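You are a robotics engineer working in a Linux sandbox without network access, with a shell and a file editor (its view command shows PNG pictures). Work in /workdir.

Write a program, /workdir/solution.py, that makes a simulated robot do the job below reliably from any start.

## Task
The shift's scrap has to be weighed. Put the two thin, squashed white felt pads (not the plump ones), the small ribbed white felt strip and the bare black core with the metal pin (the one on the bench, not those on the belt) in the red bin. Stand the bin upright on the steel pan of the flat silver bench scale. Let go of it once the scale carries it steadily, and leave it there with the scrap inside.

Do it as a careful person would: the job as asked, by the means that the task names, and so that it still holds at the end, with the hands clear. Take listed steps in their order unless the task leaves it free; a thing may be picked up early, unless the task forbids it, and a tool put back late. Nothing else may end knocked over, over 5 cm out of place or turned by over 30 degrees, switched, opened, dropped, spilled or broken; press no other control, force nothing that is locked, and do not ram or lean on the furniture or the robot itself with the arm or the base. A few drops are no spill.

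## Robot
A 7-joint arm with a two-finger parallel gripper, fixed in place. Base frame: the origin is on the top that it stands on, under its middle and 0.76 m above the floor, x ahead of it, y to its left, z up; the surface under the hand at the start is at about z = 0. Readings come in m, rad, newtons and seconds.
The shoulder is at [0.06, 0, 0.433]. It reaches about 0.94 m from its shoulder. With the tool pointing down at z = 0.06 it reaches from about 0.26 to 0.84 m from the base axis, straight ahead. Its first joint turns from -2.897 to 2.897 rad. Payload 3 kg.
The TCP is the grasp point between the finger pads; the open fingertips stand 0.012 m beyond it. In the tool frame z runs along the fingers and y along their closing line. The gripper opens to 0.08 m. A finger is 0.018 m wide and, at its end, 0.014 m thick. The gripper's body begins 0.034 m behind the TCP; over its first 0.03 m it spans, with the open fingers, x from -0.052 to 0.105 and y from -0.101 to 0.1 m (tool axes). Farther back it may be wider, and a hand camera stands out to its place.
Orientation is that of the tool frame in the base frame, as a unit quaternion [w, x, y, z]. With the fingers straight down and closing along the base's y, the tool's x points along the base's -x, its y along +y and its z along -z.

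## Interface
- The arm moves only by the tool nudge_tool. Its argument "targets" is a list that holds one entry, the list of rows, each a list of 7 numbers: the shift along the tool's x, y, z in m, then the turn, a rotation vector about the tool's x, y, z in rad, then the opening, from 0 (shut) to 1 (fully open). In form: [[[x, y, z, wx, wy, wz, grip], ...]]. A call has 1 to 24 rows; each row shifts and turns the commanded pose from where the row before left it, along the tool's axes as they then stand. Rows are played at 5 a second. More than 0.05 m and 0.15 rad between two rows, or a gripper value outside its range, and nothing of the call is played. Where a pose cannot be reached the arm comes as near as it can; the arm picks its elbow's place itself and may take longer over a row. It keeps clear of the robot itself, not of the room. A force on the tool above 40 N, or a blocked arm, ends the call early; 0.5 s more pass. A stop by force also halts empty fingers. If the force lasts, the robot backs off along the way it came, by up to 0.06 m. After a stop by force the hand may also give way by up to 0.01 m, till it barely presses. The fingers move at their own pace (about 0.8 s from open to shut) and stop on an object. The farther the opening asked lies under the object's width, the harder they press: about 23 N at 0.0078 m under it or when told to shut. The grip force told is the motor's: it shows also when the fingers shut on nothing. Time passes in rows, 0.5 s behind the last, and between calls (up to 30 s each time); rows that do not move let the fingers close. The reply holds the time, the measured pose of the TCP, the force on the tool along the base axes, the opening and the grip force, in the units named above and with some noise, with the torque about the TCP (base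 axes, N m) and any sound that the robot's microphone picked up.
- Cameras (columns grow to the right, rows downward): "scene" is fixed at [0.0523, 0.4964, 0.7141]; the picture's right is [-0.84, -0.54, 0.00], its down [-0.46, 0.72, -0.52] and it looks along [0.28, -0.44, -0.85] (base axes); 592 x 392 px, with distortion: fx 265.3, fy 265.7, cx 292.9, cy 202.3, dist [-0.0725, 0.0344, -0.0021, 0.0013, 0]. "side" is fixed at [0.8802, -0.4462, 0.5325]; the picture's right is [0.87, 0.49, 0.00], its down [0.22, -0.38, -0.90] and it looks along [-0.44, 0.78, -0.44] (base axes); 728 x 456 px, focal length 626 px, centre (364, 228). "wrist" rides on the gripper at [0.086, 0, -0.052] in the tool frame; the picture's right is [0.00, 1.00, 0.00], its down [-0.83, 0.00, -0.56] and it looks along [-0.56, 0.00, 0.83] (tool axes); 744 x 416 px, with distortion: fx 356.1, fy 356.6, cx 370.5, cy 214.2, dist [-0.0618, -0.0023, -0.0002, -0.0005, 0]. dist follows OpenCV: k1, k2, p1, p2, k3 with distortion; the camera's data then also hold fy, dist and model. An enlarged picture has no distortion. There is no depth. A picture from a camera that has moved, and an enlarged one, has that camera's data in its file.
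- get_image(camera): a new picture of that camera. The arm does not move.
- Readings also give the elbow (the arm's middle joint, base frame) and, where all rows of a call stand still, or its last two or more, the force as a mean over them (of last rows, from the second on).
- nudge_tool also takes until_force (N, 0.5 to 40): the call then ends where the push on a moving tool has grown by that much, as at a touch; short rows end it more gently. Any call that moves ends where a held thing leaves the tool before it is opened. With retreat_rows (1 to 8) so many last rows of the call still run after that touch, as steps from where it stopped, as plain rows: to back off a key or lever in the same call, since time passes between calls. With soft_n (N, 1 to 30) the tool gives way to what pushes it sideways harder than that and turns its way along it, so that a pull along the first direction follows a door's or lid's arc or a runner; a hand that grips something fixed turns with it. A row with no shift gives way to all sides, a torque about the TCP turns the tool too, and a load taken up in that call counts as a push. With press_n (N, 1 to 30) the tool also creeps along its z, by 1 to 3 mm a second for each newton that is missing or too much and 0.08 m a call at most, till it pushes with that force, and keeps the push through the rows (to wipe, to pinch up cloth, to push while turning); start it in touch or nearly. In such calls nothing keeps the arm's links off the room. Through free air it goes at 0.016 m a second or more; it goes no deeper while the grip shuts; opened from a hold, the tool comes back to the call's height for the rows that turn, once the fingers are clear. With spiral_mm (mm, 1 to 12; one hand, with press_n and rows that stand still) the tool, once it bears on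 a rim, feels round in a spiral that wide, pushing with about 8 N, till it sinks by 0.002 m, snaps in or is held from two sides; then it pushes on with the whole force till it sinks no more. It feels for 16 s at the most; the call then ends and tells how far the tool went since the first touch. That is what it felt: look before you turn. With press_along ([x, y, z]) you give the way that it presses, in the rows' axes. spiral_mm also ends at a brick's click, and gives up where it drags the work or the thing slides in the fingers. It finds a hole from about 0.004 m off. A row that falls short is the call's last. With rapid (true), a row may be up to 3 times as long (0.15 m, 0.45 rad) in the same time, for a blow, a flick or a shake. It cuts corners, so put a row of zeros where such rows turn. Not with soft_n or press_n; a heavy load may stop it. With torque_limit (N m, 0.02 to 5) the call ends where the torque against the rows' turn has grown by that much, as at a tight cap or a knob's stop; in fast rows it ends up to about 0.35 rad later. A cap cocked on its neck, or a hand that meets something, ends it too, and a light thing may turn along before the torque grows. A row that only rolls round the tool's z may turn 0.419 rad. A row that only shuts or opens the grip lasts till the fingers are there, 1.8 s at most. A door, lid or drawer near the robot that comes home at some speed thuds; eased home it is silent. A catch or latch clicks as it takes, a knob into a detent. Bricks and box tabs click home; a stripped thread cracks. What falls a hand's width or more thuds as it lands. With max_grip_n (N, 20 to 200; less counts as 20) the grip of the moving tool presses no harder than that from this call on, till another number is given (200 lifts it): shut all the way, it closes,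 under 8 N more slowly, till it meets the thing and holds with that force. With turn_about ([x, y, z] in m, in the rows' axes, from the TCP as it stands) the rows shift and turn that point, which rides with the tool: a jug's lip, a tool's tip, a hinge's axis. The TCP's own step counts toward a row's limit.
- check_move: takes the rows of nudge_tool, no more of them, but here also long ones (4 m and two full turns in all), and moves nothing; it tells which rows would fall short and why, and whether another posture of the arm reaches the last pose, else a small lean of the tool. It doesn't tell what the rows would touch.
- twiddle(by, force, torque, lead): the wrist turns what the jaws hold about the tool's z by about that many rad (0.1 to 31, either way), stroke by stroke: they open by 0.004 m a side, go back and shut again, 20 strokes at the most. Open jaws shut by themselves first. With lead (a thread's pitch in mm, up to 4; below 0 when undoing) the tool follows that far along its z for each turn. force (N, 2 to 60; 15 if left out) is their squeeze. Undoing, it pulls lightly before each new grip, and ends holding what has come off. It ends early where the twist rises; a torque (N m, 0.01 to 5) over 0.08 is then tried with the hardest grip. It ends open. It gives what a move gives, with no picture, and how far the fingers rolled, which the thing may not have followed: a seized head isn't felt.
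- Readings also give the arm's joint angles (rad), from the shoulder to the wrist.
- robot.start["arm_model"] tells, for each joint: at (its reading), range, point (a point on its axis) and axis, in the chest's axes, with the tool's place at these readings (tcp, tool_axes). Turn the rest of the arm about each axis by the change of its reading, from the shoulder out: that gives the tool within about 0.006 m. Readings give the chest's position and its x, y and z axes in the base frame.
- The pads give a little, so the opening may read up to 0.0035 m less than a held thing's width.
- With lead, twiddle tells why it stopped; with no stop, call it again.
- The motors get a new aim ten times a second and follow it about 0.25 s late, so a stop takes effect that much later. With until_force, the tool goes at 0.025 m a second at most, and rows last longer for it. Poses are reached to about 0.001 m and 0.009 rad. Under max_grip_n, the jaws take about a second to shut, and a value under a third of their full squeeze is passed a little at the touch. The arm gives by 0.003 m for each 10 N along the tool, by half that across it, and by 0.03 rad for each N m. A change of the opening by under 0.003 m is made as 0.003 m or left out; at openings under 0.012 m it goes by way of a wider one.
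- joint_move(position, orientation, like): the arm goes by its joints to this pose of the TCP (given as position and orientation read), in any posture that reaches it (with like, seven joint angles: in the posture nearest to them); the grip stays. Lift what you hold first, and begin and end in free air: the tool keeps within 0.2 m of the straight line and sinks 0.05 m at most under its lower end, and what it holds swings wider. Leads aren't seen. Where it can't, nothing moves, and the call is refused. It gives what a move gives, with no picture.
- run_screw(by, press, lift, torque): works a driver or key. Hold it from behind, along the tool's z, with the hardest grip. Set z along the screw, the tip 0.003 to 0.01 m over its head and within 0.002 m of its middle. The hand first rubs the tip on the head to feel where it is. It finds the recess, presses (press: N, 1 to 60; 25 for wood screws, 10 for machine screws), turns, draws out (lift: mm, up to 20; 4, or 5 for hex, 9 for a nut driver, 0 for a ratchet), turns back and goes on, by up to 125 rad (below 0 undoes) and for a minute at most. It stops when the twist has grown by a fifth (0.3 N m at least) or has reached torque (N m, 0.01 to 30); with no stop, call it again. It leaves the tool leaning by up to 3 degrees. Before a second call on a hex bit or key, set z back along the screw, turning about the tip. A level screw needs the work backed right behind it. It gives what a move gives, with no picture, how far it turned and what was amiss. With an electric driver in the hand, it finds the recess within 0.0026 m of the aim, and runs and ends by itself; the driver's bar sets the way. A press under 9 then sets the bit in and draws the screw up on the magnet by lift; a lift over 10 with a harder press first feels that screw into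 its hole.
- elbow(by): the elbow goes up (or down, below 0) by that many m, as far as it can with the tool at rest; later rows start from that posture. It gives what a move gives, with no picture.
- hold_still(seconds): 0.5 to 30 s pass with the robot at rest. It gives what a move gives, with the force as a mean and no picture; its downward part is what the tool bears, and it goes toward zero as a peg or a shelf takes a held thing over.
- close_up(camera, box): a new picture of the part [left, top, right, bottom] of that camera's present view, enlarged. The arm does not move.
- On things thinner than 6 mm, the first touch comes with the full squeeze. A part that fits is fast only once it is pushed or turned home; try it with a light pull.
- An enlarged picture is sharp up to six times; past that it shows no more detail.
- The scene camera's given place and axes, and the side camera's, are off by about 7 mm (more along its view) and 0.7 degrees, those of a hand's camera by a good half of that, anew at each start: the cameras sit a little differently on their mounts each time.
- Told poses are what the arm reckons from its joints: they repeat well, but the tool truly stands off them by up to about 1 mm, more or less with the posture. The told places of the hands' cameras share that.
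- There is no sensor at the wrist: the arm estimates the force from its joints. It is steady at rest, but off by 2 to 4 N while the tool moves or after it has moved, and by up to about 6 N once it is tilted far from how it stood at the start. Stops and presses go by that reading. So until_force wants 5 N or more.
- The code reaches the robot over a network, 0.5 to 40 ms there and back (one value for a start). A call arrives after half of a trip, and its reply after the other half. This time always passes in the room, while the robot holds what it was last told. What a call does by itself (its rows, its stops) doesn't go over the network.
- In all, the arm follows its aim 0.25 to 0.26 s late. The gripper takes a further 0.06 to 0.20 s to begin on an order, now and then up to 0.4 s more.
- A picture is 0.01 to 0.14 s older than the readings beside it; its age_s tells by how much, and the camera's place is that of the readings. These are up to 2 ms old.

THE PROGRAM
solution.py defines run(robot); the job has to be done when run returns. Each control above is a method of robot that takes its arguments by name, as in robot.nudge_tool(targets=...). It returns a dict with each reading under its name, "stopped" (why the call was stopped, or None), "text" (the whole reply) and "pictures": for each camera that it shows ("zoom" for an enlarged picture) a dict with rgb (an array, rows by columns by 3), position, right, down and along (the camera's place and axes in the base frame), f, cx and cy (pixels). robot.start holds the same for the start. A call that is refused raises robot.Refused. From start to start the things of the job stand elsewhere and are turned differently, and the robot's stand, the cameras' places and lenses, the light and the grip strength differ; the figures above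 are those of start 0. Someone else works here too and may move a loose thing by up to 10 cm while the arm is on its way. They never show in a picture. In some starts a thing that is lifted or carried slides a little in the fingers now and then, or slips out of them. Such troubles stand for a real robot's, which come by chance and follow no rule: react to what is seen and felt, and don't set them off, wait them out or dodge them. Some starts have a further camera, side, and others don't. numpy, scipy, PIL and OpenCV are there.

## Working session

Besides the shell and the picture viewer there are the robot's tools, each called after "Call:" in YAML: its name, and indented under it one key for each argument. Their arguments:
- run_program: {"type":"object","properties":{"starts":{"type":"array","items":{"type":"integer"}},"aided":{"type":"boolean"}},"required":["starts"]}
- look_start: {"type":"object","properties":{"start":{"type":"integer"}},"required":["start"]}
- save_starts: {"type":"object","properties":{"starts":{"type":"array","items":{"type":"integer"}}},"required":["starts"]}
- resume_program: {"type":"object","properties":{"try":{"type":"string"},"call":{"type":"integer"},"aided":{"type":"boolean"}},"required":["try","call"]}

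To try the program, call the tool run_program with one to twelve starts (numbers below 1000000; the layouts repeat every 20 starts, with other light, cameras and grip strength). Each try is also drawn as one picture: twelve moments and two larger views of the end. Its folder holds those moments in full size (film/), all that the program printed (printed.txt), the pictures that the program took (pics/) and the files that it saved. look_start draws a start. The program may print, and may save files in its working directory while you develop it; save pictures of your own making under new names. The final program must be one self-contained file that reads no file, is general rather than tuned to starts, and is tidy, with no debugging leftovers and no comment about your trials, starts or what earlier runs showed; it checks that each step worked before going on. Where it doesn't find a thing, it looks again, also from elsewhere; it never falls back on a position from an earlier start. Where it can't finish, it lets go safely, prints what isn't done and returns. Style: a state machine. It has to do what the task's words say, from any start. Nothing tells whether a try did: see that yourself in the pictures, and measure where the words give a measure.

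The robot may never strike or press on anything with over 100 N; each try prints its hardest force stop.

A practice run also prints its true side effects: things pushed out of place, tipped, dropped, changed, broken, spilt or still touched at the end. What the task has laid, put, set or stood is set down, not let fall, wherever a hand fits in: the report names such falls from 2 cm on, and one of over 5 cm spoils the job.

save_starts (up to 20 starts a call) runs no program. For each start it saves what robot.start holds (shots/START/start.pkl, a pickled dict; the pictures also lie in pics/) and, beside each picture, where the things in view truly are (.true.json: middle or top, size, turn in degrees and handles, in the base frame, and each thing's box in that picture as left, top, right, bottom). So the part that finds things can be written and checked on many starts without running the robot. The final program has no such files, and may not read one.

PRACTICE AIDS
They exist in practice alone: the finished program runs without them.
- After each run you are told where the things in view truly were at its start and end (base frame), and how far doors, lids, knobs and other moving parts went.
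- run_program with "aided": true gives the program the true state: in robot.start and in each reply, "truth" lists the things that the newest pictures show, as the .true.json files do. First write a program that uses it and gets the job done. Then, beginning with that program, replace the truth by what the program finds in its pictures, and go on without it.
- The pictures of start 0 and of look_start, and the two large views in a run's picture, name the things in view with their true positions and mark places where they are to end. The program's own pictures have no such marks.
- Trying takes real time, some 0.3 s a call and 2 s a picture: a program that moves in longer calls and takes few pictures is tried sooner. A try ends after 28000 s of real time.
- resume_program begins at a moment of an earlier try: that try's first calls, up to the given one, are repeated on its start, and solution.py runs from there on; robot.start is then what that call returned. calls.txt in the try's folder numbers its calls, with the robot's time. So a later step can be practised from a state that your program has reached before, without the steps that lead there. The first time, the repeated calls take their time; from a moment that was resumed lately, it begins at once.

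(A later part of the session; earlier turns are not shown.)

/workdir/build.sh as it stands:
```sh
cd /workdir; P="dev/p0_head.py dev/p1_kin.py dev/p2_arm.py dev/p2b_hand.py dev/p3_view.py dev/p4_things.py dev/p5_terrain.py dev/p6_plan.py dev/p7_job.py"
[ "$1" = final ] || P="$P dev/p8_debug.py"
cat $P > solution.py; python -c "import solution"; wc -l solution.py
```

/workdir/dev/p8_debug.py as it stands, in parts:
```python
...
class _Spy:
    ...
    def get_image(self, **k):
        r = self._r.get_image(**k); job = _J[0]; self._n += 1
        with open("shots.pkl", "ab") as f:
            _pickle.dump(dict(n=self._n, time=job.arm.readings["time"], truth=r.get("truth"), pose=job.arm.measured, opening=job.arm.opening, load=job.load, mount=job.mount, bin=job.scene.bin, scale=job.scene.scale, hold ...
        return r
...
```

View /workdir/runs/026_start137/film.png

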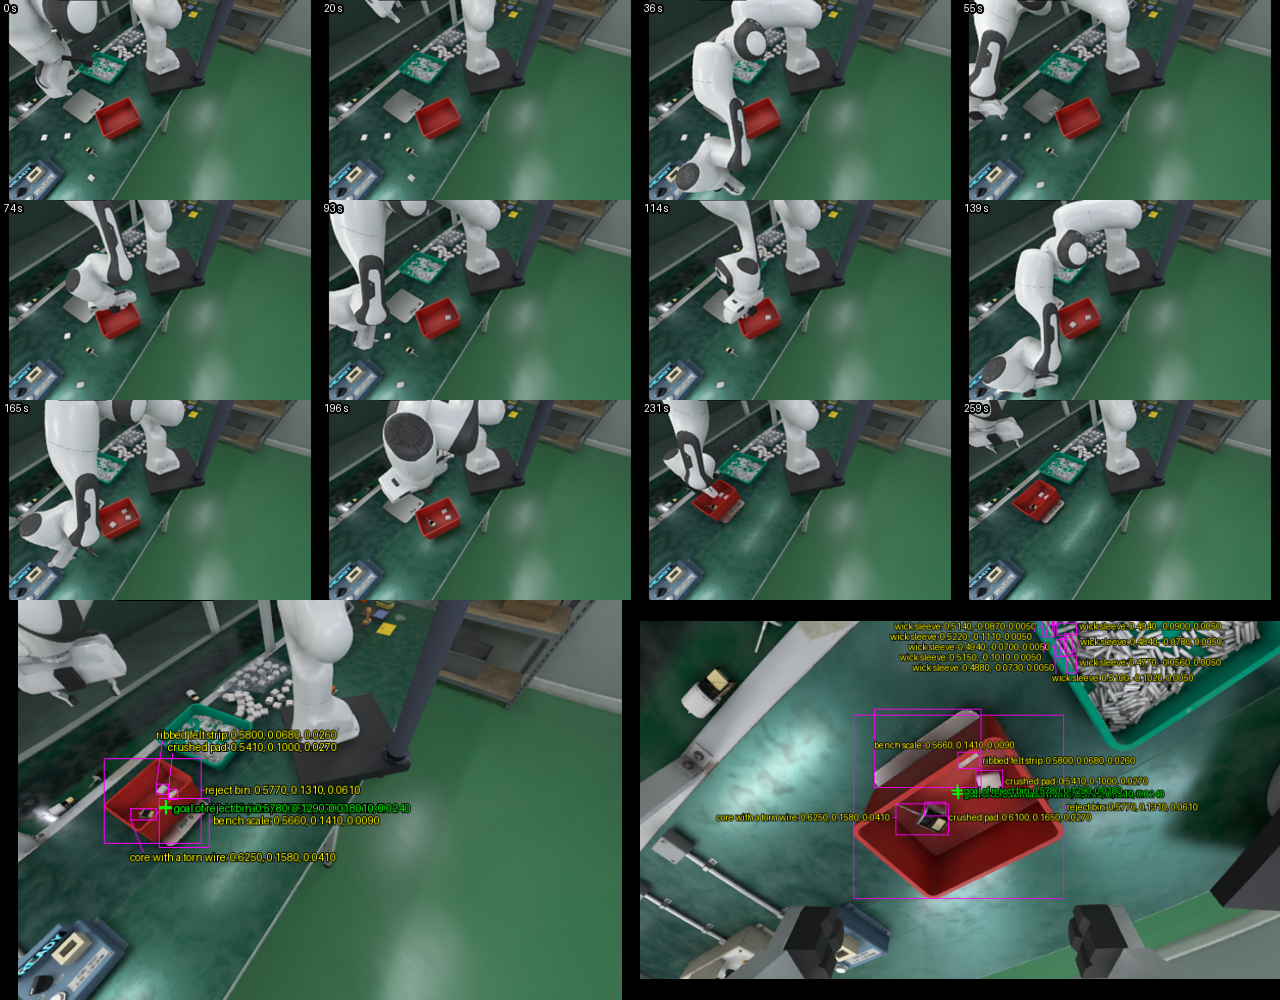

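```bash
cd /workdir && cat > solution.py <<'EOF'
def run(robot):
    print(robot.start["text"][:700])
EOF
```

```text
(no output)
```

Call:
resume_program:
  try: "026_start137"
  call: 88

```text
start 137: the program ran to its end; ended at 124 s after 0 calls; force stops 1, the hardest at 40 N; side effects: none; picture: runs/028_start137/film.png
truly, at the start (base frame, m): crushed pad middle [0.781, 0.302, 0.006], turned -10.0 degrees; reject bin middle [0.351, 0.301, 0.043], turned -74.0 degrees; crushed pad middle [0.654, 0.324, 0.006], turned -2.0 degrees; ribbed felt strip middle [0.523, 0.566, 0.005], turned -135.0 degrees; core with a torn wire middle [0.516, 0.445, 0.009], turned -135.0 degrees; bench scale pan top [0.578, 0.129, 0.018], turned -135.0 degrees; bench scale tare button middle [0.466, 0.163, 0.019], slid to -0.0 (shut 0.0, open 0.002); bench scale middle [0.566, 0.141, 0.009], turned -135.0 degrees
truly, at the end (base frame, m): crushed pad middle [0.304, 0.291, 0.009], turned -97.0 degrees; reject bin middle [0.351, 0.301, 0.043], turned -74.0 degrees; crushed pad middle [0.396, 0.316, 0.009], turned 133.0 degrees; ribbed felt strip middle [0.573, 0.584, 0.005], turned -95.0 degrees; core with a torn wire middle [0.516, 0.445, 0.009], turned -135.0 degrees; bench scale pan top [0.578, 0.129, 0.018], turned -135.0 degrees; bench scale tare button middle [0.466, 0.163, 0.019], slid to -0.0 (shut 0.0, open 0.002); bench scale middle [0.566, 0.141, 0.009], turned -135.0 degrees; wick sleeve middle [0.396, 0.008, 0.009], turned -112.0 degrees; wick sleeve middle [0.392, 0.003, 0.009], turned -86.0 degrees; wick sleeve middle [0.393, -0.004, 0.012], turned -79.0 degrees; wick sleeve middle [0.397, -0.008, 0.013], turned -82.0 degrees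; wick sleeve middle [0.406, -0.008, 0.009], turned -74.0 degrees; wick sleeve middle [0.409, -0.012, 0.008], turned -72.0 degrees; wick sleeve middle [0.38, -0.019, 0.017], turned 3.0 degrees; wick sleeve middle [0.411, -0.017, 0.009], turned -72.0 degrees
truly, parts that move: bench scale tare button slides from 0 (shut) to 2 (open) mm: -0 at the start, -0 to -0 on the way, -0 at the end; test key slides from 0 (shut) to 5 (open) mm: -0 at the start, -0 to -0 on the way, -0 at the end; tester power switch turns from 0 (shut) to 90 (open) degrees: 90 at the start, 90 to 90 on the way, 90 at the end; emergency stop slides from 0 (shut) to 9 (open) mm: -0 at the start, -0 to -0 on the way, -0 at the end; call lamp switch turns from 0 (shut) to 90 (open) degrees: 0 at the start, 0 to 0 on the way, 0 at the end; bench lamp switch turns from 0 (shut) to 90 (open) degrees: 90 at the start, 90 to 90 on the way, 90 at the end
time: 124.0
position: [0.3893, 0.3167, 0.1547]
orientation: [-0.108, 0.901, -0.396, 0.142]
ft_force: [0.7, -0.9, -0.8]
ft_torque: [0.09, 0.09, -0.2]
opening: 0.0445
grasp_force: 0.0
joint angles: [0.499, 0.361, 0.138, 2.464, -1.651, 0.182, -0.072]
elbow: [0.22, 0.0998, 0.6999]
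joints allow a turn about the tool's z of: [2.094, -3.491]
chest position: [0.0001, 0.0001, 0.433]
chest axes: [[1.0, 0.0, 0.0], [0.0, 1.0, 0.0], [0.0, 0.0, 1.0]]
stops so far: 1, the hardest at 40 N
```

Call:
resume_program:
  try: "026_start137"
  call: 74

```text
start 137: the program ran to its end; ended at 103 s after 0 calls; force stops 1, the hardest at 40 N; side effects: crushed pad is still touched; picture: runs/029_start137/film.png
truly, at the start (base frame, m): crushed pad middle [0.781, 0.302, 0.006], turned -10.0 degrees; reject bin middle [0.351, 0.301, 0.043], turned -74.0 degrees; crushed pad middle [0.654, 0.324, 0.006], turned -2.0 degrees; ribbed felt strip middle [0.523, 0.566, 0.005], turned -135.0 degrees; core with a torn wire middle [0.516, 0.445, 0.009], turned -135.0 degrees; bench scale pan top [0.578, 0.129, 0.018], turned -135.0 degrees; bench scale tare button middle [0.466, 0.163, 0.019], slid to -0.0 (shut 0.0, open 0.002); bench scale middle [0.566, 0.141, 0.009], turned -135.0 degrees
truly, at the end (base frame, m): crushed pad middle [0.304, 0.291, 0.009], turned -97.0 degrees; reject bin middle [0.351, 0.301, 0.043], turned -74.0 degrees; crushed pad middle [0.651, 0.323, 0.006], turned -2.0 degrees; ribbed felt strip middle [0.573, 0.584, 0.005], turned -95.0 degrees; core with a torn wire middle [0.516, 0.445, 0.009], turned -135.0 degrees; bench scale pan top [0.578, 0.129, 0.018], turned -135.0 degrees; bench scale middle [0.566, 0.141, 0.009], turned -135.0 degrees; bench scale tare button middle [0.466, 0.163, 0.019], slid to -0.0 (shut 0.0, open 0.002); tester power switch middle [0.796, 0.552, 0.05], turned to 90.0 degrees (shut 0.0, open 90.0); test key middle [0.758, 0.59, 0.05], slid to -0.0 (shut 0.0, open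 0.005); finished core middle [0.908, 0.043, 0.006], turned 132.0 degrees; wick sleeve middle [0.436, -0.02, 0.005], turned -133.0 degrees; wick sleeve middle [0.396, 0.008, 0.009], turned -112.0 degrees; wick sleeve middle [0.433, -0.024, 0.005], turned -133.0 degrees; wick sleeve middle [0.462, -0.042, 0.005], turned -131.0 degrees; wick sleeve middle [0.392, 0.003, 0.009], turned -86.0 degrees
truly, parts that move: bench scale tare button slides from 0 (shut) to 2 (open) mm: -0 at the start, -0 to -0 on the way, -0 at the end; test key slides from 0 (shut) to 5 (open) mm: -0 at the start, -0 to -0 on the way, -0 at the end; tester power switch turns from 0 (shut) to 90 (open) degrees: 90 at the start, 90 to 90 on the way, 90 at the end; emergency stop slides from 0 (shut) to 9 (open) mm: -0 at the start, -0 to -0 on the way, -0 at the end; call lamp switch turns from 0 (shut) to 90 (open) degrees: 0 at the start, 0 to 0 on the way, 0 at the end; bench lamp switch turns from 0 (shut) to 90 (open) degrees: 90 at the start, 90 to 90 on the way, 90 at the end
time: 102.8
position: [0.6529, 0.3223, 0.015]
orientation: [-0.002, 0.017, 1.0, 0.0]
ft_force: [-1.2, -1.9, 0.8]
ft_torque: [0.15, -0.13, 0.02]
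opening: 0.024
grasp_force: 0.0
joint angles: [0.466, 1.084, 0.033, 1.513, -0.054, 0.548, 0.562]
elbow: [0.343, 0.1448, 0.5079]
joints allow a turn about the tool's z of: [1.92, -4.712]
chest position: [0.0001, 0.0001, 0.433]
chest axes: [[1.0, 0.0, 0.0], [0.0, 1.0, 0.0], [0.0, 0.0, 1.0]]
stops so far: 1, the hardest at 40 N
stopped in row 1: the force on the tool passed its limit at 40 N (the readings are from after the stop); the commanded pose is now the measured one
```

```bash
cd /workdir && for d in runs/025_* runs/027_* runs/022_*; do awk -v d=$(basename $d) '/ sight /{s=$0} /line_up/{l=$0} /pinch/{p=p" | "$3" "$4" "$5" "$6} /PICK at/{p=""; ps=s; pl=l; st=""} /stop stopped/{if(inp) st=st" STOP"$5} / STOW at/{inp=1} /CHOOSE at|SEARCH at/{ if(inp){ n=split(ps,a,"size"); gsub(/ +/," ",pl); split(pl,b,"[[]"); print d, substr(ps,15,32), substr(a[2],1,18), b[3], p, st}; inp=0}' $d/log.txt; done 2>/dev/null | sed -E 's/ +/ /g; s/([^0-9])0\.([0-9])/\1.\2/g; s/000( |$)/\1/g' | grep felt | cut -c5-200
```

```text
start100 felt [ .689 .358 -.035] siz [32. 29.4 11.9] .689 .358 .015 -.035 0. 0. ]]) 8 | ok .0244 .0252 4.1 
start100 felt [ .817 .337 -.167] siz [28.7 30.6 12.4] .817 .337 .018 2.974 .524 0. ]]) 8 | ok .0256 .0268 4.0 
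start100 felt [.558 .6 .778] size [ [23.4 30. 10.2] .558 .6 .016 .778 -.175 0. ]]) 8 | ok .0250 .0256 1.7 
start101 felt [ .691 -.184 -.824] siz [31.8 29.1 11.7] .691 -.184 .015 -.824 0. 0. ]]) 8 | ok .0241 .0252 4.1 
start101 felt [ .765 -.289 2.192] siz [28.7 30.3 11. ] .765 -.289 .015 2.192 0. 0. ]]) 8 | ok .0253 .0260 3.3 
start101 felt [.824 .075 .406] size [ [22.5 30. 9.4] .824 .075 .015 .406 0. 0. ]]) 8 | ok .0250 .0254 1.9 
start102 felt [.416 .601 .781] size [ [22.8 29.5 9.6] .416 .601 .015 .781 0. 0. ]]) 8 | ok .0245 .0247 2.7 
start102 felt [ .547 .359 -.036] siz [31.1 28.6 11.6] .547 .359 .015 -.036 0. 0. ]]) 8 | ok .0236 .0243 2.0 
start102 felt [ .675 .337 -.176] siz [27.4 30.1 13.3] .675 .337 .015 -.176 0. 0. ]]) 8 | ok .0251 .0262 3.4 
start103 felt [.488 .601 .772] size [ [22.1 29. 8.9] .488 .601 .015 .772 0. 0. ]]) 8 | ok .0240 .0248 2.4 
start103 felt [ .618 .359 -.035] siz [30.8 28.4 10.7] .618 .359 .015 -.035 0. 0. ]]) 8 | ok .0234 .0245 4.6 
start103 felt [ .746 .336 -.168] siz [27.7 29.5 11. ] .746 .336 .015 2.974 0. 0. ]]) 8 | ok .0245 .0252 2.8 
start106 felt [ .284 -.409 .746] siz [31.1 28.3 11.4] .284 -.409 .015 .746 0. 0. ]]) 8 | ok .0233 .0219 4.9 
start106 felt [ .389 -.334 .615] siz [28.4 29.8 11.3] .389 -.334 .015 3.757 0. 0. ]]) 8 | ok .0248 .0237 3.6 
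start106 felt [ .02 -.331 1.581] siz [22.1 29. 9.7] .02 -.331 .015 1.581 0. 0. ]]) 8 | ok .0240 .0232 4.0 
start107 felt [ .282 -.309 .732] siz [31.2 29.1 11.7] .282 -.309 .015 .732 0. 0. ]]) 8 | ok .0241 .0250 2.1 
start107 felt [ .388 -.234 .611] siz [28. 29.9 12.4] .388 -.234 .015 .611 0. 0. ]]) 8 | ok .0249 .0262 2.3 
start107 felt [ .019 -.23 1.568] siz [22.2 29. 10.8] .019 -.23 .016 1.568 -.175 0. ]]) 8 | ok .0240 .0252 1.9 
start108 felt [ .688 .36 -.033] siz [31.3 28.7 11.3] .688 .36 .015 -.033 0. 0. ]]) 8 | ok .0237 .0228 4.5 
start108 felt [ .816 .337 -.169] siz [28.2 30.1 11.3] .816 .337 .018 2.973 .524 0. ]]) 8 | ok .0251 .0253 2.6 STOProw STOProw STOProw STOProw STOProw
start108 felt [.648 .547 .525] size [ [22.7 28.9 10. ] .648 .547 .016 .525 -.175 0. ]]) 8 | ok .0239 .0247 2.4 
start118 felt [ .359 -.69 1.532] siz [31.4 28.8 11.4] .359 -.69 .015 4.674 0. 0. ]]) 8 | ok .0238 .0250 3.8 
start118 felt [ .274 -.807 1.386] siz [28.4 30.3 10.7] .274 -.807 .018 1.386 .524 0. ]]) 8 | ok .0253 .0256 2.3 
start118 felt [ .601 -.559 -.785] siz [22.5 29.7 9.9] .601 -.559 .016 2.356 .175 0. ]]) 8 | ok .0247 .0253 2.3 
start137 felt [.522 .565 .795] size [ [22.8 29.3 9.5] .522 .565 .015 .795 0. 0. ]]) 8 | ok .0243 .0248 3.1 
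start137 felt [ .78 .302 -.182] siz [28.2 29.7 11.5] .78 .302 .016 -.182 -.175 0. ]]) 8 | ok .0247 .0235 4.8 
start137 felt [ .653 .323 -.037] siz [31.6 28.9 10.8] .653 .323 .015 -.037 0. 0. ]]) 8 | ok .0239 .0243 2.6 
start139 felt [ .599 -.558 -.777] siz [22.7 29.1 9.6] .599 -.558 .016 -.777 -.175 0. ]]) 8 | ok .0241 .0248 2.7 
start139 felt [ .358 -.689 1.535] siz [31.1 28.6 11. ] .358 -.689 .015 4.677 0. 0. ]]) 8 | ok .0236 .0245 3.0 
start139 felt [ .27 -.81 1.386] siz [28.2 30.5 8.3] .27 -.81 .018 1.386 .524 0. ]]) 8 | ok .0255 .0256 1.8 STOProw STOProw
start69 felt [.525 .564 2.361] size [ [31.9 20.1 11.1] .525 .564 .015 2.361 0. 0. ]]) 8 | ok .0151 .0161 3.5 
start69 felt [ .654 .324 -.034] siz [30.5 28.6 13.1] .654 .324 .015 -.034 0. 0. ]]) 8 | ok .0236 .0241 2.8 
start69 felt [.784 .302 2.954] size [ [29.1 30.5 11.5] .784 .302 .016 6.095 -.175 0. ]]) 8 | ok .0255 .0251 2.8 
start70 felt [ .618 .359 -.044] siz [30.6 28.6 12.5] .618 .359 .015 -.044 0. 0. ]]) 8 | ok .0236 .0237 3.4 STOProw
start70 felt [ .746 .338 -.179] siz [28.1 29.9 11.6] .746 .338 .015 -.179 0. 0. ]]) 8 | ok .0249 .0255 2.2 
start70 felt [.43 .671 .931] size [ [21.7 29.5 10.1] .43 .671 .015 4.072 0. 0. ]]) 8 | ok .0245 .0247 2.6 
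start71 felt [.487 .601 .783] size [ [23.2 29.9 9.5] .487 .601 .015 .783 0. 0. ]]) 8 | ok .0249 .0259 1.9 
start71 felt [ .618 .358 -.026] siz [32. 29.4 11.4] .618 .358 .015 3.115 0. 0. ]]) 8 | ok .0244 .0254 3.6 
start71 felt [.746 .337 2.978] size [ [28.7 30.3 11.3] .746 .337 .015 2.978 0. 0. ]]) 8 | ok .0253 .0267 4.0 
start72 felt [ .74 -.234 -.829] siz [31.3 28.5 11.2] .74 -.234 .015 -.829 0. 0. ]]) 8 | ok .0235 .0238 3.2 
start72 felt [ .815 -.339 2.188] siz [28.1 29.7 11.8] .815 -.339 .018 2.188 .524 0. ]]) 8 | ok .0247 .0238 4.2 
start72 felt [ .819 .03 -.01 ] siz [22.1 29.2 9.3] .819 .03 .015 -.01 0. 0. ]]) 8 | ok .0242 .0245 2.7 
start73 felt [.487 .6 .779] size [ [22.8 29.3 8.8] .487 .6 .015 .779 0. 0. ]]) 8 | ok .0243 .0249 2.3 
start73 felt [ .618 .358 -.037] siz [31. 28.4 11. ] .618 .358 .015 -.037 0. 0. ]]) 8 | ok .0234 .0238 3.1 
start73 felt [.746 .338 2.975] size [ [28.2 30. 11.1] .746 .338 .015 2.975 0. 0. ]]) 8 | ok .0250 .0269 4.9 
start74 felt [.452 .566 .779] size [ [22.8 29.6 9. ] .452 .566 .015 .779 0. 0. ]]) 8 | ok .0246 .0248 2.7 
start74 felt [ .583 .323 -.035] siz [31.2 28.7 11.2] .583 .323 .015 -.035 0. 0. ]]) 8 | ok .0237 .0238 2.8 STOProw
start74 felt [ .71 .302 -.178] siz [28.3 29.8 11.3] .71 .302 .015 -.178 0. 0. ]]) 8 | ok .0248 .0259 2.6 
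```

Call:
resume_program:
  try: "026_start137"
  call: 72

```text
start 137: the program ran to its end; ended at 102 s after 0 calls; force stops 0; side effects: crushed pad is still touched; picture: runs/030_start137/film.png
truly, at the start (base frame, m): crushed pad middle [0.781, 0.302, 0.006], turned -10.0 degrees; reject bin middle [0.351, 0.301, 0.043], turned -74.0 degrees; crushed pad middle [0.654, 0.324, 0.006], turned -2.0 degrees; ribbed felt strip middle [0.523, 0.566, 0.005], turned -135.0 degrees; core with a torn wire middle [0.516, 0.445, 0.009], turned -135.0 degrees; bench scale pan top [0.578, 0.129, 0.018], turned -135.0 degrees; bench scale tare button middle [0.466, 0.163, 0.019], slid to -0.0 (shut 0.0, open 0.002); bench scale middle [0.566, 0.141, 0.009], turned -135.0 degrees
truly, at the end (base frame, m): crushed pad middle [0.304, 0.291, 0.009], turned -97.0 degrees; reject bin middle [0.351, 0.301, 0.043], turned -74.0 degrees; crushed pad middle [0.651, 0.323, 0.006], turned -2.0 degrees; ribbed felt strip middle [0.573, 0.584, 0.005], turned -95.0 degrees; core with a torn wire middle [0.516, 0.445, 0.009], turned -135.0 degrees; bench scale pan top [0.578, 0.129, 0.018], turned -135.0 degrees; bench scale middle [0.566, 0.141, 0.009], turned -135.0 degrees; bench scale tare button middle [0.466, 0.163, 0.019], slid to -0.0 (shut 0.0, open 0.002); tester power switch middle [0.796, 0.552, 0.05], turned to 90.0 degrees (shut 0.0, open 90.0); test key middle [0.758, 0.59, 0.05], slid to -0.0 (shut 0.0, open 0.005); finished core middle [0.908, 0.043, 0.006], turned 132.0 degrees; wick sleeve middle [0.436, -0.02, 0.005], turned -133.0 degrees; wick sleeve middle [0.396, 0.008, 0.009], turned -112.0 degrees; wick sleeve middle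 [0.433, -0.024, 0.005], turned -133.0 degrees; wick sleeve middle [0.462, -0.042, 0.005], turned -131.0 degrees; call lamp switch middle [0.953, 0.602, 0.065], turned to 0.0 degrees (shut 0.0, open 90.0)
truly, parts that move: bench scale tare button slides from 0 (shut) to 2 (open) mm: -0 at the start, -0 to -0 on the way, -0 at the end; test key slides from 0 (shut) to 5 (open) mm: -0 at the start, -0 to -0 on the way, -0 at the end; tester power switch turns from 0 (shut) to 90 (open) degrees: 90 at the start, 90 to 90 on the way, 90 at the end; emergency stop slides from 0 (shut) to 9 (open) mm: -0 at the start, -0 to -0 on the way, -0 at the end; call lamp switch turns from 0 (shut) to 90 (open) degrees: 0 at the start, 0 to 0 on the way, 0 at the end; bench lamp switch turns from 0 (shut) to 90 (open) degrees: 90 at the start, 90 to 90 on the way, 90 at the end
time: 101.6
position: [0.6534, 0.3228, 0.015]
orientation: [-0.001, 0.017, 1.0, -0.001]
ft_force: [1.3, -1.8, 0.6]
mean force: [1.34, -1.32, 0.69]
ft_torque: [0.16, 0.07, 0.01]
opening: 0.0217
grasp_force: 5.0
joint angles: [0.469, 1.086, 0.031, 1.51, -0.056, 0.55, 0.565]
elbow: [0.3418, 0.146, 0.507]
chest position: [0.0001, 0.0001, 0.433]
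chest axes: [[1.0, 0.0, 0.0], [0.0, 1.0, 0.0], [0.0, 0.0, 1.0]]
```

```bash
cd /workdir && sh build.sh >/dev/null; grep -h -B3 -A4 "row 1: the held" runs/025_*/log.txt runs/027_*/log.txt | sed -E 's/ q \[[^]]*\]//; s/ +/ /g; s/([^0-9])0\.([0-9])/\1.\2/g' | cut -c1-110 | grep -v -E "sight|line_up|confirm" | head -70
```

```text
 65.9 PICK at [.777 .344 .087 2.974 .524 0. ] open .0797
 72.2 stop stopped in row 1: the held thing left the tool; the commanded pose is [.001 0. .001]
 73.7 pinch ok .0256 .0268 4.0000
 73.7 STOW at [.817 .337 .017 2.973 .521 .001] open .0268
--
 62.3 PICK at [ .284 -.409 .095 .746 0. 0. ] open .0798
 68.2 stop stopped in row 1: the held thing left the tool; the commanded pose is [-.001 .001 0. ]
 69.7 pinch ok .0233 .0219 4.9000
 69.7 STOW at [ .283 -.409 .015 .749 -.001 -.002] open .0219
--
 93.9 PICK at [ .389 -.334 .095 -2.526 0. 0. ] open .0800
 99.8 stop stopped in row 1: the held thing left the tool; the commanded pose is [ 0. 0. -.001]
 101.3 pinch ok .0248 .0237 3.6000
 101.3 STOW at [ .389 -.334 .014 -2.53 .004 -.001] open .0237
--
 130.4 PICK at [ .02 -.331 .095 1.581 0. 0. ] open .0796
 136.4 stop stopped in row 1: the held thing left the tool; the commanded pose is [-0. 0. -0.]
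 137.9 pinch ok .0240 .0232 4.0000
 137.9 STOW at [ .02 -.331 .015 1.582 .001 .004] open .0232
--
 67.1 PICK at [ .688 .36 .095 -.033 0. 0. ] open .0801
 73.3 stop stopped in row 1: the held thing left the tool; the commanded pose is [-.001 -0. -0. ]
 74.8 pinch ok .0237 .0228 4.5000
 74.8 STOW at [ .688 .36 .015 -.028 .006 0. ] open .0228
--
 31.2 PICK at [ .359 -.69 .095 -1.609 0. 0. ] open .0800
 37.0 stop stopped in row 1: the held thing left the tool; the commanded pose is [ 0. 0. -0.]
 38.5 pinch ok .0238 .0250 3.8000
 38.5 STOW at [ .359 -.689 .015 -1.608 0. 0. ] open .0250
--
 151.0 PICK at [ .592 -.549 .095 2.356 .175 0. ] open .0797
 157.1 stop stopped in row 1: the held thing left the tool; the commanded pose is [.001 0. .001]
 158.6 pinch ok .0247 .0253 2.3000
 158.6 STOW at [ .602 -.558 .017 2.349 .175 .006] open .0253
--
 66.1 PICK at [ .767 .304 .095 -.182 -.175 0. ] open .0795
 72.0 stop stopped in row 1: the held thing left the tool; the commanded pose is [ 0. 0. -0.]
 73.5 pinch ok .0247 .0235 4.8000
 73.5 STOW at [ .78 .302 .016 -.181 -.177 0. ] open .0235
--
 67.8 PICK at [ .358 -.689 .095 -1.607 0. 0. ] open .0799
 74.6 stop stopped in row 1: the held thing left the tool; the commanded pose is [-.001 -0. -.001]
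 76.1 pinch ok .0236 .0245 3.0000
 76.1 STOW at [ .357 -.689 .014 -1.608 -.001 .001] open .0245
--
 155.9 PICK at [ .277 -.77 .087 1.386 .524 0. ] open .0799
 163.2 pinch ok .0255 .0256 1.8000
 163.2 STOW at [ .27 -.81 .018 1.386 .524 0. ] open .0256
 164.9 stop stopped in row 1: the held thing left the tool; the commanded pose is [ .093 -.62 -.126]
 164.9 travel failed 8 ((1.2589 [[ .178 -.19 .155 .03 .175 -.384] [ .178 -.19 .037 .03 .175 -.384]]))
 164.9 FIND_BIN at [ .271 -.81 .029 1.391 .522 -.003] open .0256
 166.6 stop stopped in row 5: the held thing left the tool; the commanded pose is [ .107 -.488 -.267]
 166.6 travel failed 8 ((.1132 [[ .22 -.239 .361 5.934 .524 0. ]]))
```

```bash
cd /workdir && python - <<'EOF'
import glob,re,numpy as np
for f in sorted(glob.glob('runs/02[257]_*/log.txt')):
    out=[];mx=0
    for l in open(f):
        m=re.match(r'\s*([\d.]+) ([A-Z_]+) at \[([^]]*)\] q \[([^]]*)\]',l)
        if m:
            q=np.array(m[4].split(),float); mx=max(mx,abs(q[2]))
            if abs(q[2])>0.6: out.append(f"{m[2][:3]}{float(m[1]):.0f}:{q[1]:.1f},{q[2]:.1f}")
        elif 'elbow' in l: out.append('E'+('s' if 'still' in l else ''))
    print(f[5:17],f"{mx:.2f}",' '.join(out)[:600])
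EOF
awk '$1>40 && $1<68' runs/027_start139/log.txt | sed -E 's/ +/ /g' | cut -c1-170
```

```text
022_start69/ 0.79 CHO122:0.5,-0.8 INS122:0.5,-0.8 CHO158:0.5,-0.7 COU158:0.5,-0.7 FIN169:-0.2,-0.8 GRI172:0.1,-0.8
022_start70/ 0.54 
022_start71/ 0.68 CHO149:0.6,-0.7 COU149:0.6,-0.7
022_start72/ 0.77 SUR0:-0.4,-0.8
022_start73/ 1.66 CHO86:0.4,-0.9 INS86:0.4,-0.9 CHO151:0.3,-0.8 COU151:0.3,-0.8 FIN162:-0.5,-1.7 E GRI167:-0.2,-1.1 CHE182:0.8,-0.7 SET184:0.8,-0.7 VER203:0.7,-0.8
022_start74/ 0.83 PIC99:1.2,-0.7 STO107:1.3,-0.6 CHO123:0.6,-0.8 INS123:0.6,-0.8
025_start100 0.51 
025_start101 0.66 APP131:1.2,-0.7
025_start102 0.79 APP88:0.9,-0.6 CHO115:0.4,-0.8 INS115:0.4,-0.8
025_start103 0.72 CHO84:0.4,-0.7 INS84:0.4,-0.7 CHO151:-0.5,0.7 INS151:-0.5,0.7
025_start106 0.81 PIC94:0.7,-0.6 CHO116:0.9,-0.7 INS116:0.9,-0.7 E CHO156:0.9,-0.8 INS156:0.9,-0.8 E APP167:0.7,0.7
025_start107 0.84 FIN160:1.0,-0.8 GRI163:0.4,-0.8
025_start108 1.18 PIC179:1.1,-0.6 CHO201:0.6,-0.7 COU201:0.6,-0.7 GRI216:0.1,-0.7 CHE232:1.1,-0.8 SET234:1.0,-0.8 VER251:0.9,-0.9 COU254:0.8,-1.2
025_start118 1.13 CHO173:0.5,1.0 INS173:0.5,1.0 PIC187:1.1,-0.7 CHO211:0.4,-1.1 COU211:0.4,-1.1 E FIN216:-0.5,-0.8 GRI219:0.8,-0.9 CHE235:1.0,-0.6 SET238:1.0,-0.6 VER257:0.9,-0.6 COU260:0.8,-0.9
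027_start137 0.94 CHO55:0.5,0.9 INS55:0.5,0.9 E CHO122:0.5,0.9 INS122:0.5,0.9 CHO159:0.5,-0.8 COU159:0.5,-0.8 GRI165:0.3,-0.6
027_start139 2.48 CHO57:0.3,1.4 INS57:0.3,1.4 APP62:1.0,0.6 CHO186:0.0,-0.6 INS186:0.0,-0.6 PIC197:1.1,-0.7 STO205:1.3,-0.7 CHO221:0.4,-0.8 COU221:0.4,-0.8 E Es FIN225:1.0,-2.0 E GRI230:-0.7,-2.5 CAR241:-0.7,-2.5 CAR241:-0.7,-2.5 GIV241:-0.7,-2.5
 42.1 pinch ok 0.0241 0.0248 2.7000
 42.1 STOW at [ 0.599 -0.558 0.016 -0.777 -0.175 0. ] q [-1.033 1.391 0.367 1.007 -0.552 0.651 0.208] open 0.0248
 46.8 confirm bin [ 0.001 -0. 0.003]
 48.2 line_up (0.6818 [[ 0.207 -0.188 0.036 5.881 0.175 -0.349]]) 8
 57.1 CHOOSE at [ 0.207 -0.188 0.155 -0.402 0.175 -0.349] q [-2.573 0.274 1.37 2.978 -0.279 0.496 -0.457] open 0.0799
 57.1 cand (c[ 0.47 -0.56] f[ 0.36 -0.69] f[ 0.34 -0.82]) {'felt': 2, 'core': 1}
 57.1 INSPECT at [ 0.207 -0.188 0.155 -0.402 0.175 -0.349] q [-2.573 0.274 1.37 2.978 -0.279 0.496 -0.457] open 0.0799
 62.2 sight felt [ 0.358 -0.688 1.547] size [30.3 26.7 12.1] mis 0.19 n3
 62.2 APPROACH at [ 0.294 -0.666 0.122 -0.349 -0.262 0. ] q [-1.838 1.04 0.646 1.616 -0.607 0.555 -0.642] open 0.0799
 66.2 sight felt [ 0.358 -0.689 1.535] size [31.1 28.6 11. ] mis 0.23 n3
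 67.8 line_up (0.0011 [[ 0.358 -0.689 0.015 4.677 0. 0. ]]) 8
 67.8 PICK at [ 0.358 -0.689 0.095 -1.607 0. 0. ] q [-1.353 1.155 0.284 1.159 -0.342 0.874 0.597] open 0.0799
```

```bash
cd /workdir && cat > solution.py <<'EOF'
def run(robot):
    import time
    s = robot.start
    print(s["opening"], s["grasp_force"])
    g = s["opening"] / 0.08
    for k in range(3):
        r = robot.nudge_tool(targets=[[[0, 0, -0.004, 0, 0, 0, g]] * 3])
        print(r["stopped"], r["opening"], r["grasp_force"], r["position"], r["ft_force"])
EOF
```

```text
(no output)
```

Call:
resume_program:
  try: "026_start137"
  call: 73

```text
start 137: the program ran to its end; ended at 105 s after 3 calls; force stops 1, the hardest at 40 N; side effects: crushed pad is still touched; picture: runs/031_start137/film.png
truly, at the start (base frame, m): crushed pad middle [0.781, 0.302, 0.006], turned -10.0 degrees; reject bin middle [0.351, 0.301, 0.043], turned -74.0 degrees; crushed pad middle [0.654, 0.324, 0.006], turned -2.0 degrees; ribbed felt strip middle [0.523, 0.566, 0.005], turned -135.0 degrees; core with a torn wire middle [0.516, 0.445, 0.009], turned -135.0 degrees; bench scale pan top [0.578, 0.129, 0.018], turned -135.0 degrees; bench scale tare button middle [0.466, 0.163, 0.019], slid to -0.0 (shut 0.0, open 0.002); bench scale middle [0.566, 0.141, 0.009], turned -135.0 degrees
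truly, at the end (base frame, m): crushed pad middle [0.304, 0.291, 0.009], turned -97.0 degrees; reject bin middle [0.351, 0.301, 0.043], turned -74.0 degrees; crushed pad middle [0.651, 0.323, 0.028], turned -3.0 degrees; ribbed felt strip middle [0.573, 0.584, 0.005], turned -95.0 degrees; core with a torn wire middle [0.516, 0.445, 0.009], turned -135.0 degrees; bench scale pan top [0.578, 0.129, 0.018], turned -135.0 degrees; bench scale middle [0.566, 0.141, 0.009], turned -135.0 degrees; bench scale tare button middle [0.466, 0.163, 0.019], slid to -0.0 (shut 0.0, open 0.002); tester power switch middle [0.796, 0.552, 0.05], turned to 90.0 degrees (shut 0.0, open 90.0); test key middle [0.758, 0.59, 0.05], slid to -0.0 (shut 0.0, open 0.005); wick sleeve middle [0.436, -0.02, 0.005], turned -133.0 degrees; wick sleeve middle [0.396, 0.008, 0.009], turned -112.0 degrees; call lamp switch middle [0.953, 0.602, 0.065], turned to 0.0 degrees (shut 0.0, open 90.0); wick sleeve middle [0.433, -0.024, 0.005], turned -133.0 degrees; wick sleeve middle [0.462, -0.042, 0.005], turned -131.0 degrees; wick sleeve middle [0.392, 0.003, 0.009], turned -86.0 degrees
truly, parts that move: bench scale tare button slides from 0 (shut) to 2 (open) mm: -0 at the start, -0 to -0 on the way, -0 at the end; tester power switch turns from 0 (shut) to 90 (open) degrees: 90 at the start, 90 to 90 on the way, 90 at the end; test key slides from 0 (shut) to 5 (open) mm: -0 at the start, -0 to -0 on the way, -0 at the end; call lamp switch turns from 0 (shut) to 90 (open) degrees: 0 at the start, 0 to 0 on the way, 0 at the end
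0.0225 9.8
stopped in row 1: the force on the tool passed its limit at 40 N (the readings are from after the stop); the commanded pose is now the measured one 0.0177 16.5 [0.6533, 0.3228, 0.0175] [-1.8, -2.6, 4.1]
None 0.0215 5.5 [0.6535, 0.3229, 0.0281] [0.9, -1.2, -0.1]
None 0.0215 5.8 [0.6536, 0.3228, 0.0408] [-0.4, 0.3, -0.5]
```

```bash
cd /workdir && cat > solution.py <<'EOF'
def run(robot):
    import time
    s = robot.start
    print(s["text"][-200:], s["opening"], s["grasp_force"])
    for k in range(22):
        time.sleep(0.07)
        r = robot.get_image(camera="wrist")
        print(round(r["time"],2), r["opening"], r["grasp_force"], r["position"], r["ft_force"])
EOF
```

```text
(no output)
```

Call:
resume_program:
  try: "026_start137"
  call: 71

```text
start 137: the program crashed; ended at 100 s after 1 calls; force stops 0; side effects: crushed pad is still touched; picture: runs/032_start137/film.png
truly, at the start (base frame, m): crushed pad middle [0.781, 0.302, 0.006], turned -10.0 degrees; reject bin middle [0.351, 0.301, 0.043], turned -74.0 degrees; crushed pad middle [0.654, 0.324, 0.006], turned -2.0 degrees; ribbed felt strip middle [0.523, 0.566, 0.005], turned -135.0 degrees; core with a torn wire middle [0.516, 0.445, 0.009], turned -135.0 degrees; bench scale pan top [0.578, 0.129, 0.018], turned -135.0 degrees; bench scale tare button middle [0.466, 0.163, 0.019], slid to -0.0 (shut 0.0, open 0.002); bench scale middle [0.566, 0.141, 0.009], turned -135.0 degrees
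truly, at the end (base frame, m): crushed pad middle [0.304, 0.291, 0.009], turned -97.0 degrees; reject bin middle [0.351, 0.301, 0.043], turned -74.0 degrees; crushed pad middle [0.65, 0.323, 0.006], turned -2.0 degrees; ribbed felt strip middle [0.573, 0.584, 0.005], turned -95.0 degrees; core with a torn wire middle [0.516, 0.445, 0.009], turned -135.0 degrees; bench scale pan top [0.578, 0.129, 0.018], turned -135.0 degrees; bench scale middle [0.566, 0.141, 0.009], turned -135.0 degrees; bench scale tare button middle [0.466, 0.163, 0.019], slid to -0.0 (shut 0.0, open 0.002); tester power switch middle [0.796, 0.552, 0.05], turned to 90.0 degrees (shut 0.0, open 90.0); test key middle [0.758, 0.59, 0.05], slid to -0.0 (shut 0.0, open 0.005); finished core middle [0.908, 0.043, 0.006], turned 132.0 degrees; wick sleeve middle [0.436, -0.02, 0.005], turned -133.0 degrees; wick sleeve middle [0.396, 0.008, 0.009], turned -112.0 degrees; wick sleeve middle [0.433, -0.024, 0.005], turned -133.0 degrees; wick sleeve middle [0.462, -0.042, 0.005], turned -131.0 degrees; call lamp switch middle [0.953, 0.602, 0.065], turned to 0.0 degrees (shut 0.0, open 90.0)
truly, parts that move: bench scale tare button slides from 0 (shut) to 2 (open) mm: -0 at the start, -0 to -0 on the way, -0 at the end; test key slides from 0 (shut) to 5 (open) mm: -0 at the start, -0 to -0 on the way, -0 at the end; tester power switch turns from 0 (shut) to 90 (open) degrees: 90 at the start, 90 to 90 on the way, 90 at the end; emergency stop slides from 0 (shut) to 9 (open) mm: -0 at the start, -0 to -0 on the way, -0 at the end; call lamp switch turns from 0 (shut) to 90 (open) degrees: 0 at the start, 0 to 0 on the way, 0 at the end; bench lamp switch turns from 0 (shut) to 90 (open) degrees: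 90 at the start, 90 to 90 on the way, 90 at the end
, 0.565]
elbow: [0.3428, 0.146, 0.507]
joints allow a turn about the tool's z of: [1.92, -4.712]
chest position: [0.0001, 0.0001, 0.433]
chest axes: [[1.0, 0.0, 0.0], [0.0, 1.0, 0.0], [0.0, 0.0, 1.0]] 0.0215 5.0
Traceback (most recent call last):
  File "solution.py", line 8, in run
    print(round(r["time"],2), r["opening"], r["grasp_force"], r["position"], r["ft_force"])
                ~^^^^^^^^
KeyError: 'time'
```

```bash
cd /workdir && cat > solution.py <<'EOF'
def run(robot):
    s = robot.start
    def show(tag, r): print(tag, round(r["time"],2), r["opening"], r["grasp_force"], r["position"], r["ft_force"], str(r["stopped"])[:50])
    for k in range(10):
        show("hold", robot.hold_still(seconds=0.5 + 0.013 * k))
    for g in (0.0238, 0.0238, 0.0203, 0.0203, 0.0203):
        show(f"row {g}", robot.nudge_tool(targets=[[[0, 0, 0, 0, 0, 0, g / 0.08]]]))
    for k in range(4):
        show("hold", robot.hold_still(seconds=0.5 + 0.013 * k))
EOF
```

```text
(no output)
```

Call:
resume_program:
  try: "026_start137"
  call: 71

```text
start 137: the program ran to its end; ended at 119 s after 19 calls; force stops 0; side effects: crushed pad is still touched; picture: runs/033_start137/film.png
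truly, at the start (base frame, m): crushed pad middle [0.781, 0.302, 0.006], turned -10.0 degrees; reject bin middle [0.351, 0.301, 0.043], turned -74.0 degrees; crushed pad middle [0.654, 0.324, 0.006], turned -2.0 degrees; ribbed felt strip middle [0.523, 0.566, 0.005], turned -135.0 degrees; core with a torn wire middle [0.516, 0.445, 0.009], turned -135.0 degrees; bench scale pan top [0.578, 0.129, 0.018], turned -135.0 degrees; bench scale tare button middle [0.466, 0.163, 0.019], slid to -0.0 (shut 0.0, open 0.002); bench scale middle [0.566, 0.141, 0.009], turned -135.0 degrees
truly, at the end (base frame, m): crushed pad middle [0.304, 0.291, 0.009], turned -97.0 degrees; reject bin middle [0.351, 0.301, 0.043], turned -74.0 degrees; crushed pad middle [0.651, 0.323, 0.006], turned -2.0 degrees; ribbed felt strip middle [0.573, 0.584, 0.005], turned -95.0 degrees; core with a torn wire middle [0.516, 0.445, 0.009], turned -135.0 degrees; bench scale pan top [0.578, 0.129, 0.018], turned -135.0 degrees; bench scale middle [0.566, 0.141, 0.009], turned -135.0 degrees; bench scale tare button middle [0.466, 0.163, 0.019], slid to -0.0 (shut 0.0, open 0.002); tester power switch middle [0.796, 0.552, 0.05], turned to 90.0 degrees (shut 0.0, open 90.0); test key middle [0.758, 0.59, 0.05], slid to -0.0 (shut 0.0, open 0.005); finished core middle [0.908, 0.043, 0.006], turned 132.0 degrees; wick sleeve middle [0.436, -0.02, 0.005], turned -133.0 degrees; wick sleeve middle [0.396, 0.008, 0.009], turned -112.0 degrees; wick sleeve middle [0.433, -0.024, 0.005], turned -133.0 degrees; wick sleeve middle [0.462, -0.042, 0.005], turned -131.0 degrees; call lamp switch middle [0.953, 0.602, 0.065], turned to 0.0 degrees (shut 0.0, open 90.0)
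truly, parts that move: bench scale tare button slides from 0 (shut) to 2 (open) mm: -0 at the start, -0 to -0 on the way, -0 at the end; tester power switch turns from 0 (shut) to 90 (open) degrees: 90 at the start, 90 to 90 on the way, 90 at the end; test key slides from 0 (shut) to 5 (open) mm: -0 at the start, -0 to -0 on the way, -0 at the end; call lamp switch turns from 0 (shut) to 90 (open) degrees: 0 at the start, 0 to 0 on the way, 0 at the end
hold 101.1 0.022 6.7 [0.6534, 0.3228, 0.015] [1.3, -1.2, 0.5] None
hold 102.1 0.023 3.8 [0.6533, 0.3228, 0.0149] [1.2, -1.2, 0.5] None
hold 103.1 0.023 3.6 [0.6533, 0.3228, 0.0149] [1.5, -1.2, 0.4] None
hold 104.1 0.023 3.6 [0.6533, 0.3228, 0.0149] [1.3, -1.2, 0.3] None
hold 105.3 0.023 3.6 [0.6533, 0.3228, 0.0149] [1.4, -1.2, 0.3] None
hold 106.4 0.023 4.0 [0.6533, 0.3228, 0.0149] [1.4, -1.1, 0.4] None
hold 107.5 0.023 3.9 [0.6533, 0.3228, 0.0149] [1.3, -1.1, 0.4] None
hold 108.6 0.023 3.7 [0.6533, 0.3228, 0.0149] [1.5, -1.2, 0.3] None
hold 109.7 0.023 4.1 [0.6533, 0.3228, 0.0149] [1.3, -1.2, 0.4] None
hold 110.8 0.023 4.2 [0.6533, 0.3228, 0.0149] [1.3, -1.2, 0.2] None
row 0.0238 111.5 0.023 4.0 [0.6533, 0.3228, 0.0149] [1.2, -1.1, 0.2] None
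row 0.0238 112.2 0.023 3.4 [0.6533, 0.3228, 0.0149] [1.5, -1.2, 0.5] None
row 0.0203 113.2 0.0205 6.9 [0.6532, 0.3228, 0.0154] [0.9, -1.6, 0.7] None
row 0.0203 113.9 0.0205 7.0 [0.6532, 0.3228, 0.0154] [1.0, -1.3, 0.8] None
row 0.0203 114.6 0.0205 7.4 [0.6532, 0.3228, 0.0154] [0.9, -1.2, 0.7] None
hold 115.6 0.0205 7.6 [0.6532, 0.3228, 0.0154] [1.3, -1.2, 0.7] None
hold 116.6 0.0205 7.3 [0.6532, 0.3228, 0.0154] [1.1, -1.3, 0.9] None
hold 117.6 0.0205 6.9 [0.6532, 0.3228, 0.0154] [0.9, -1.2, 0.7] None
hold 118.7 0.0205 7.4 [0.6532, 0.3228, 0.0154] [1.0, -1.4, 0.8] None
```

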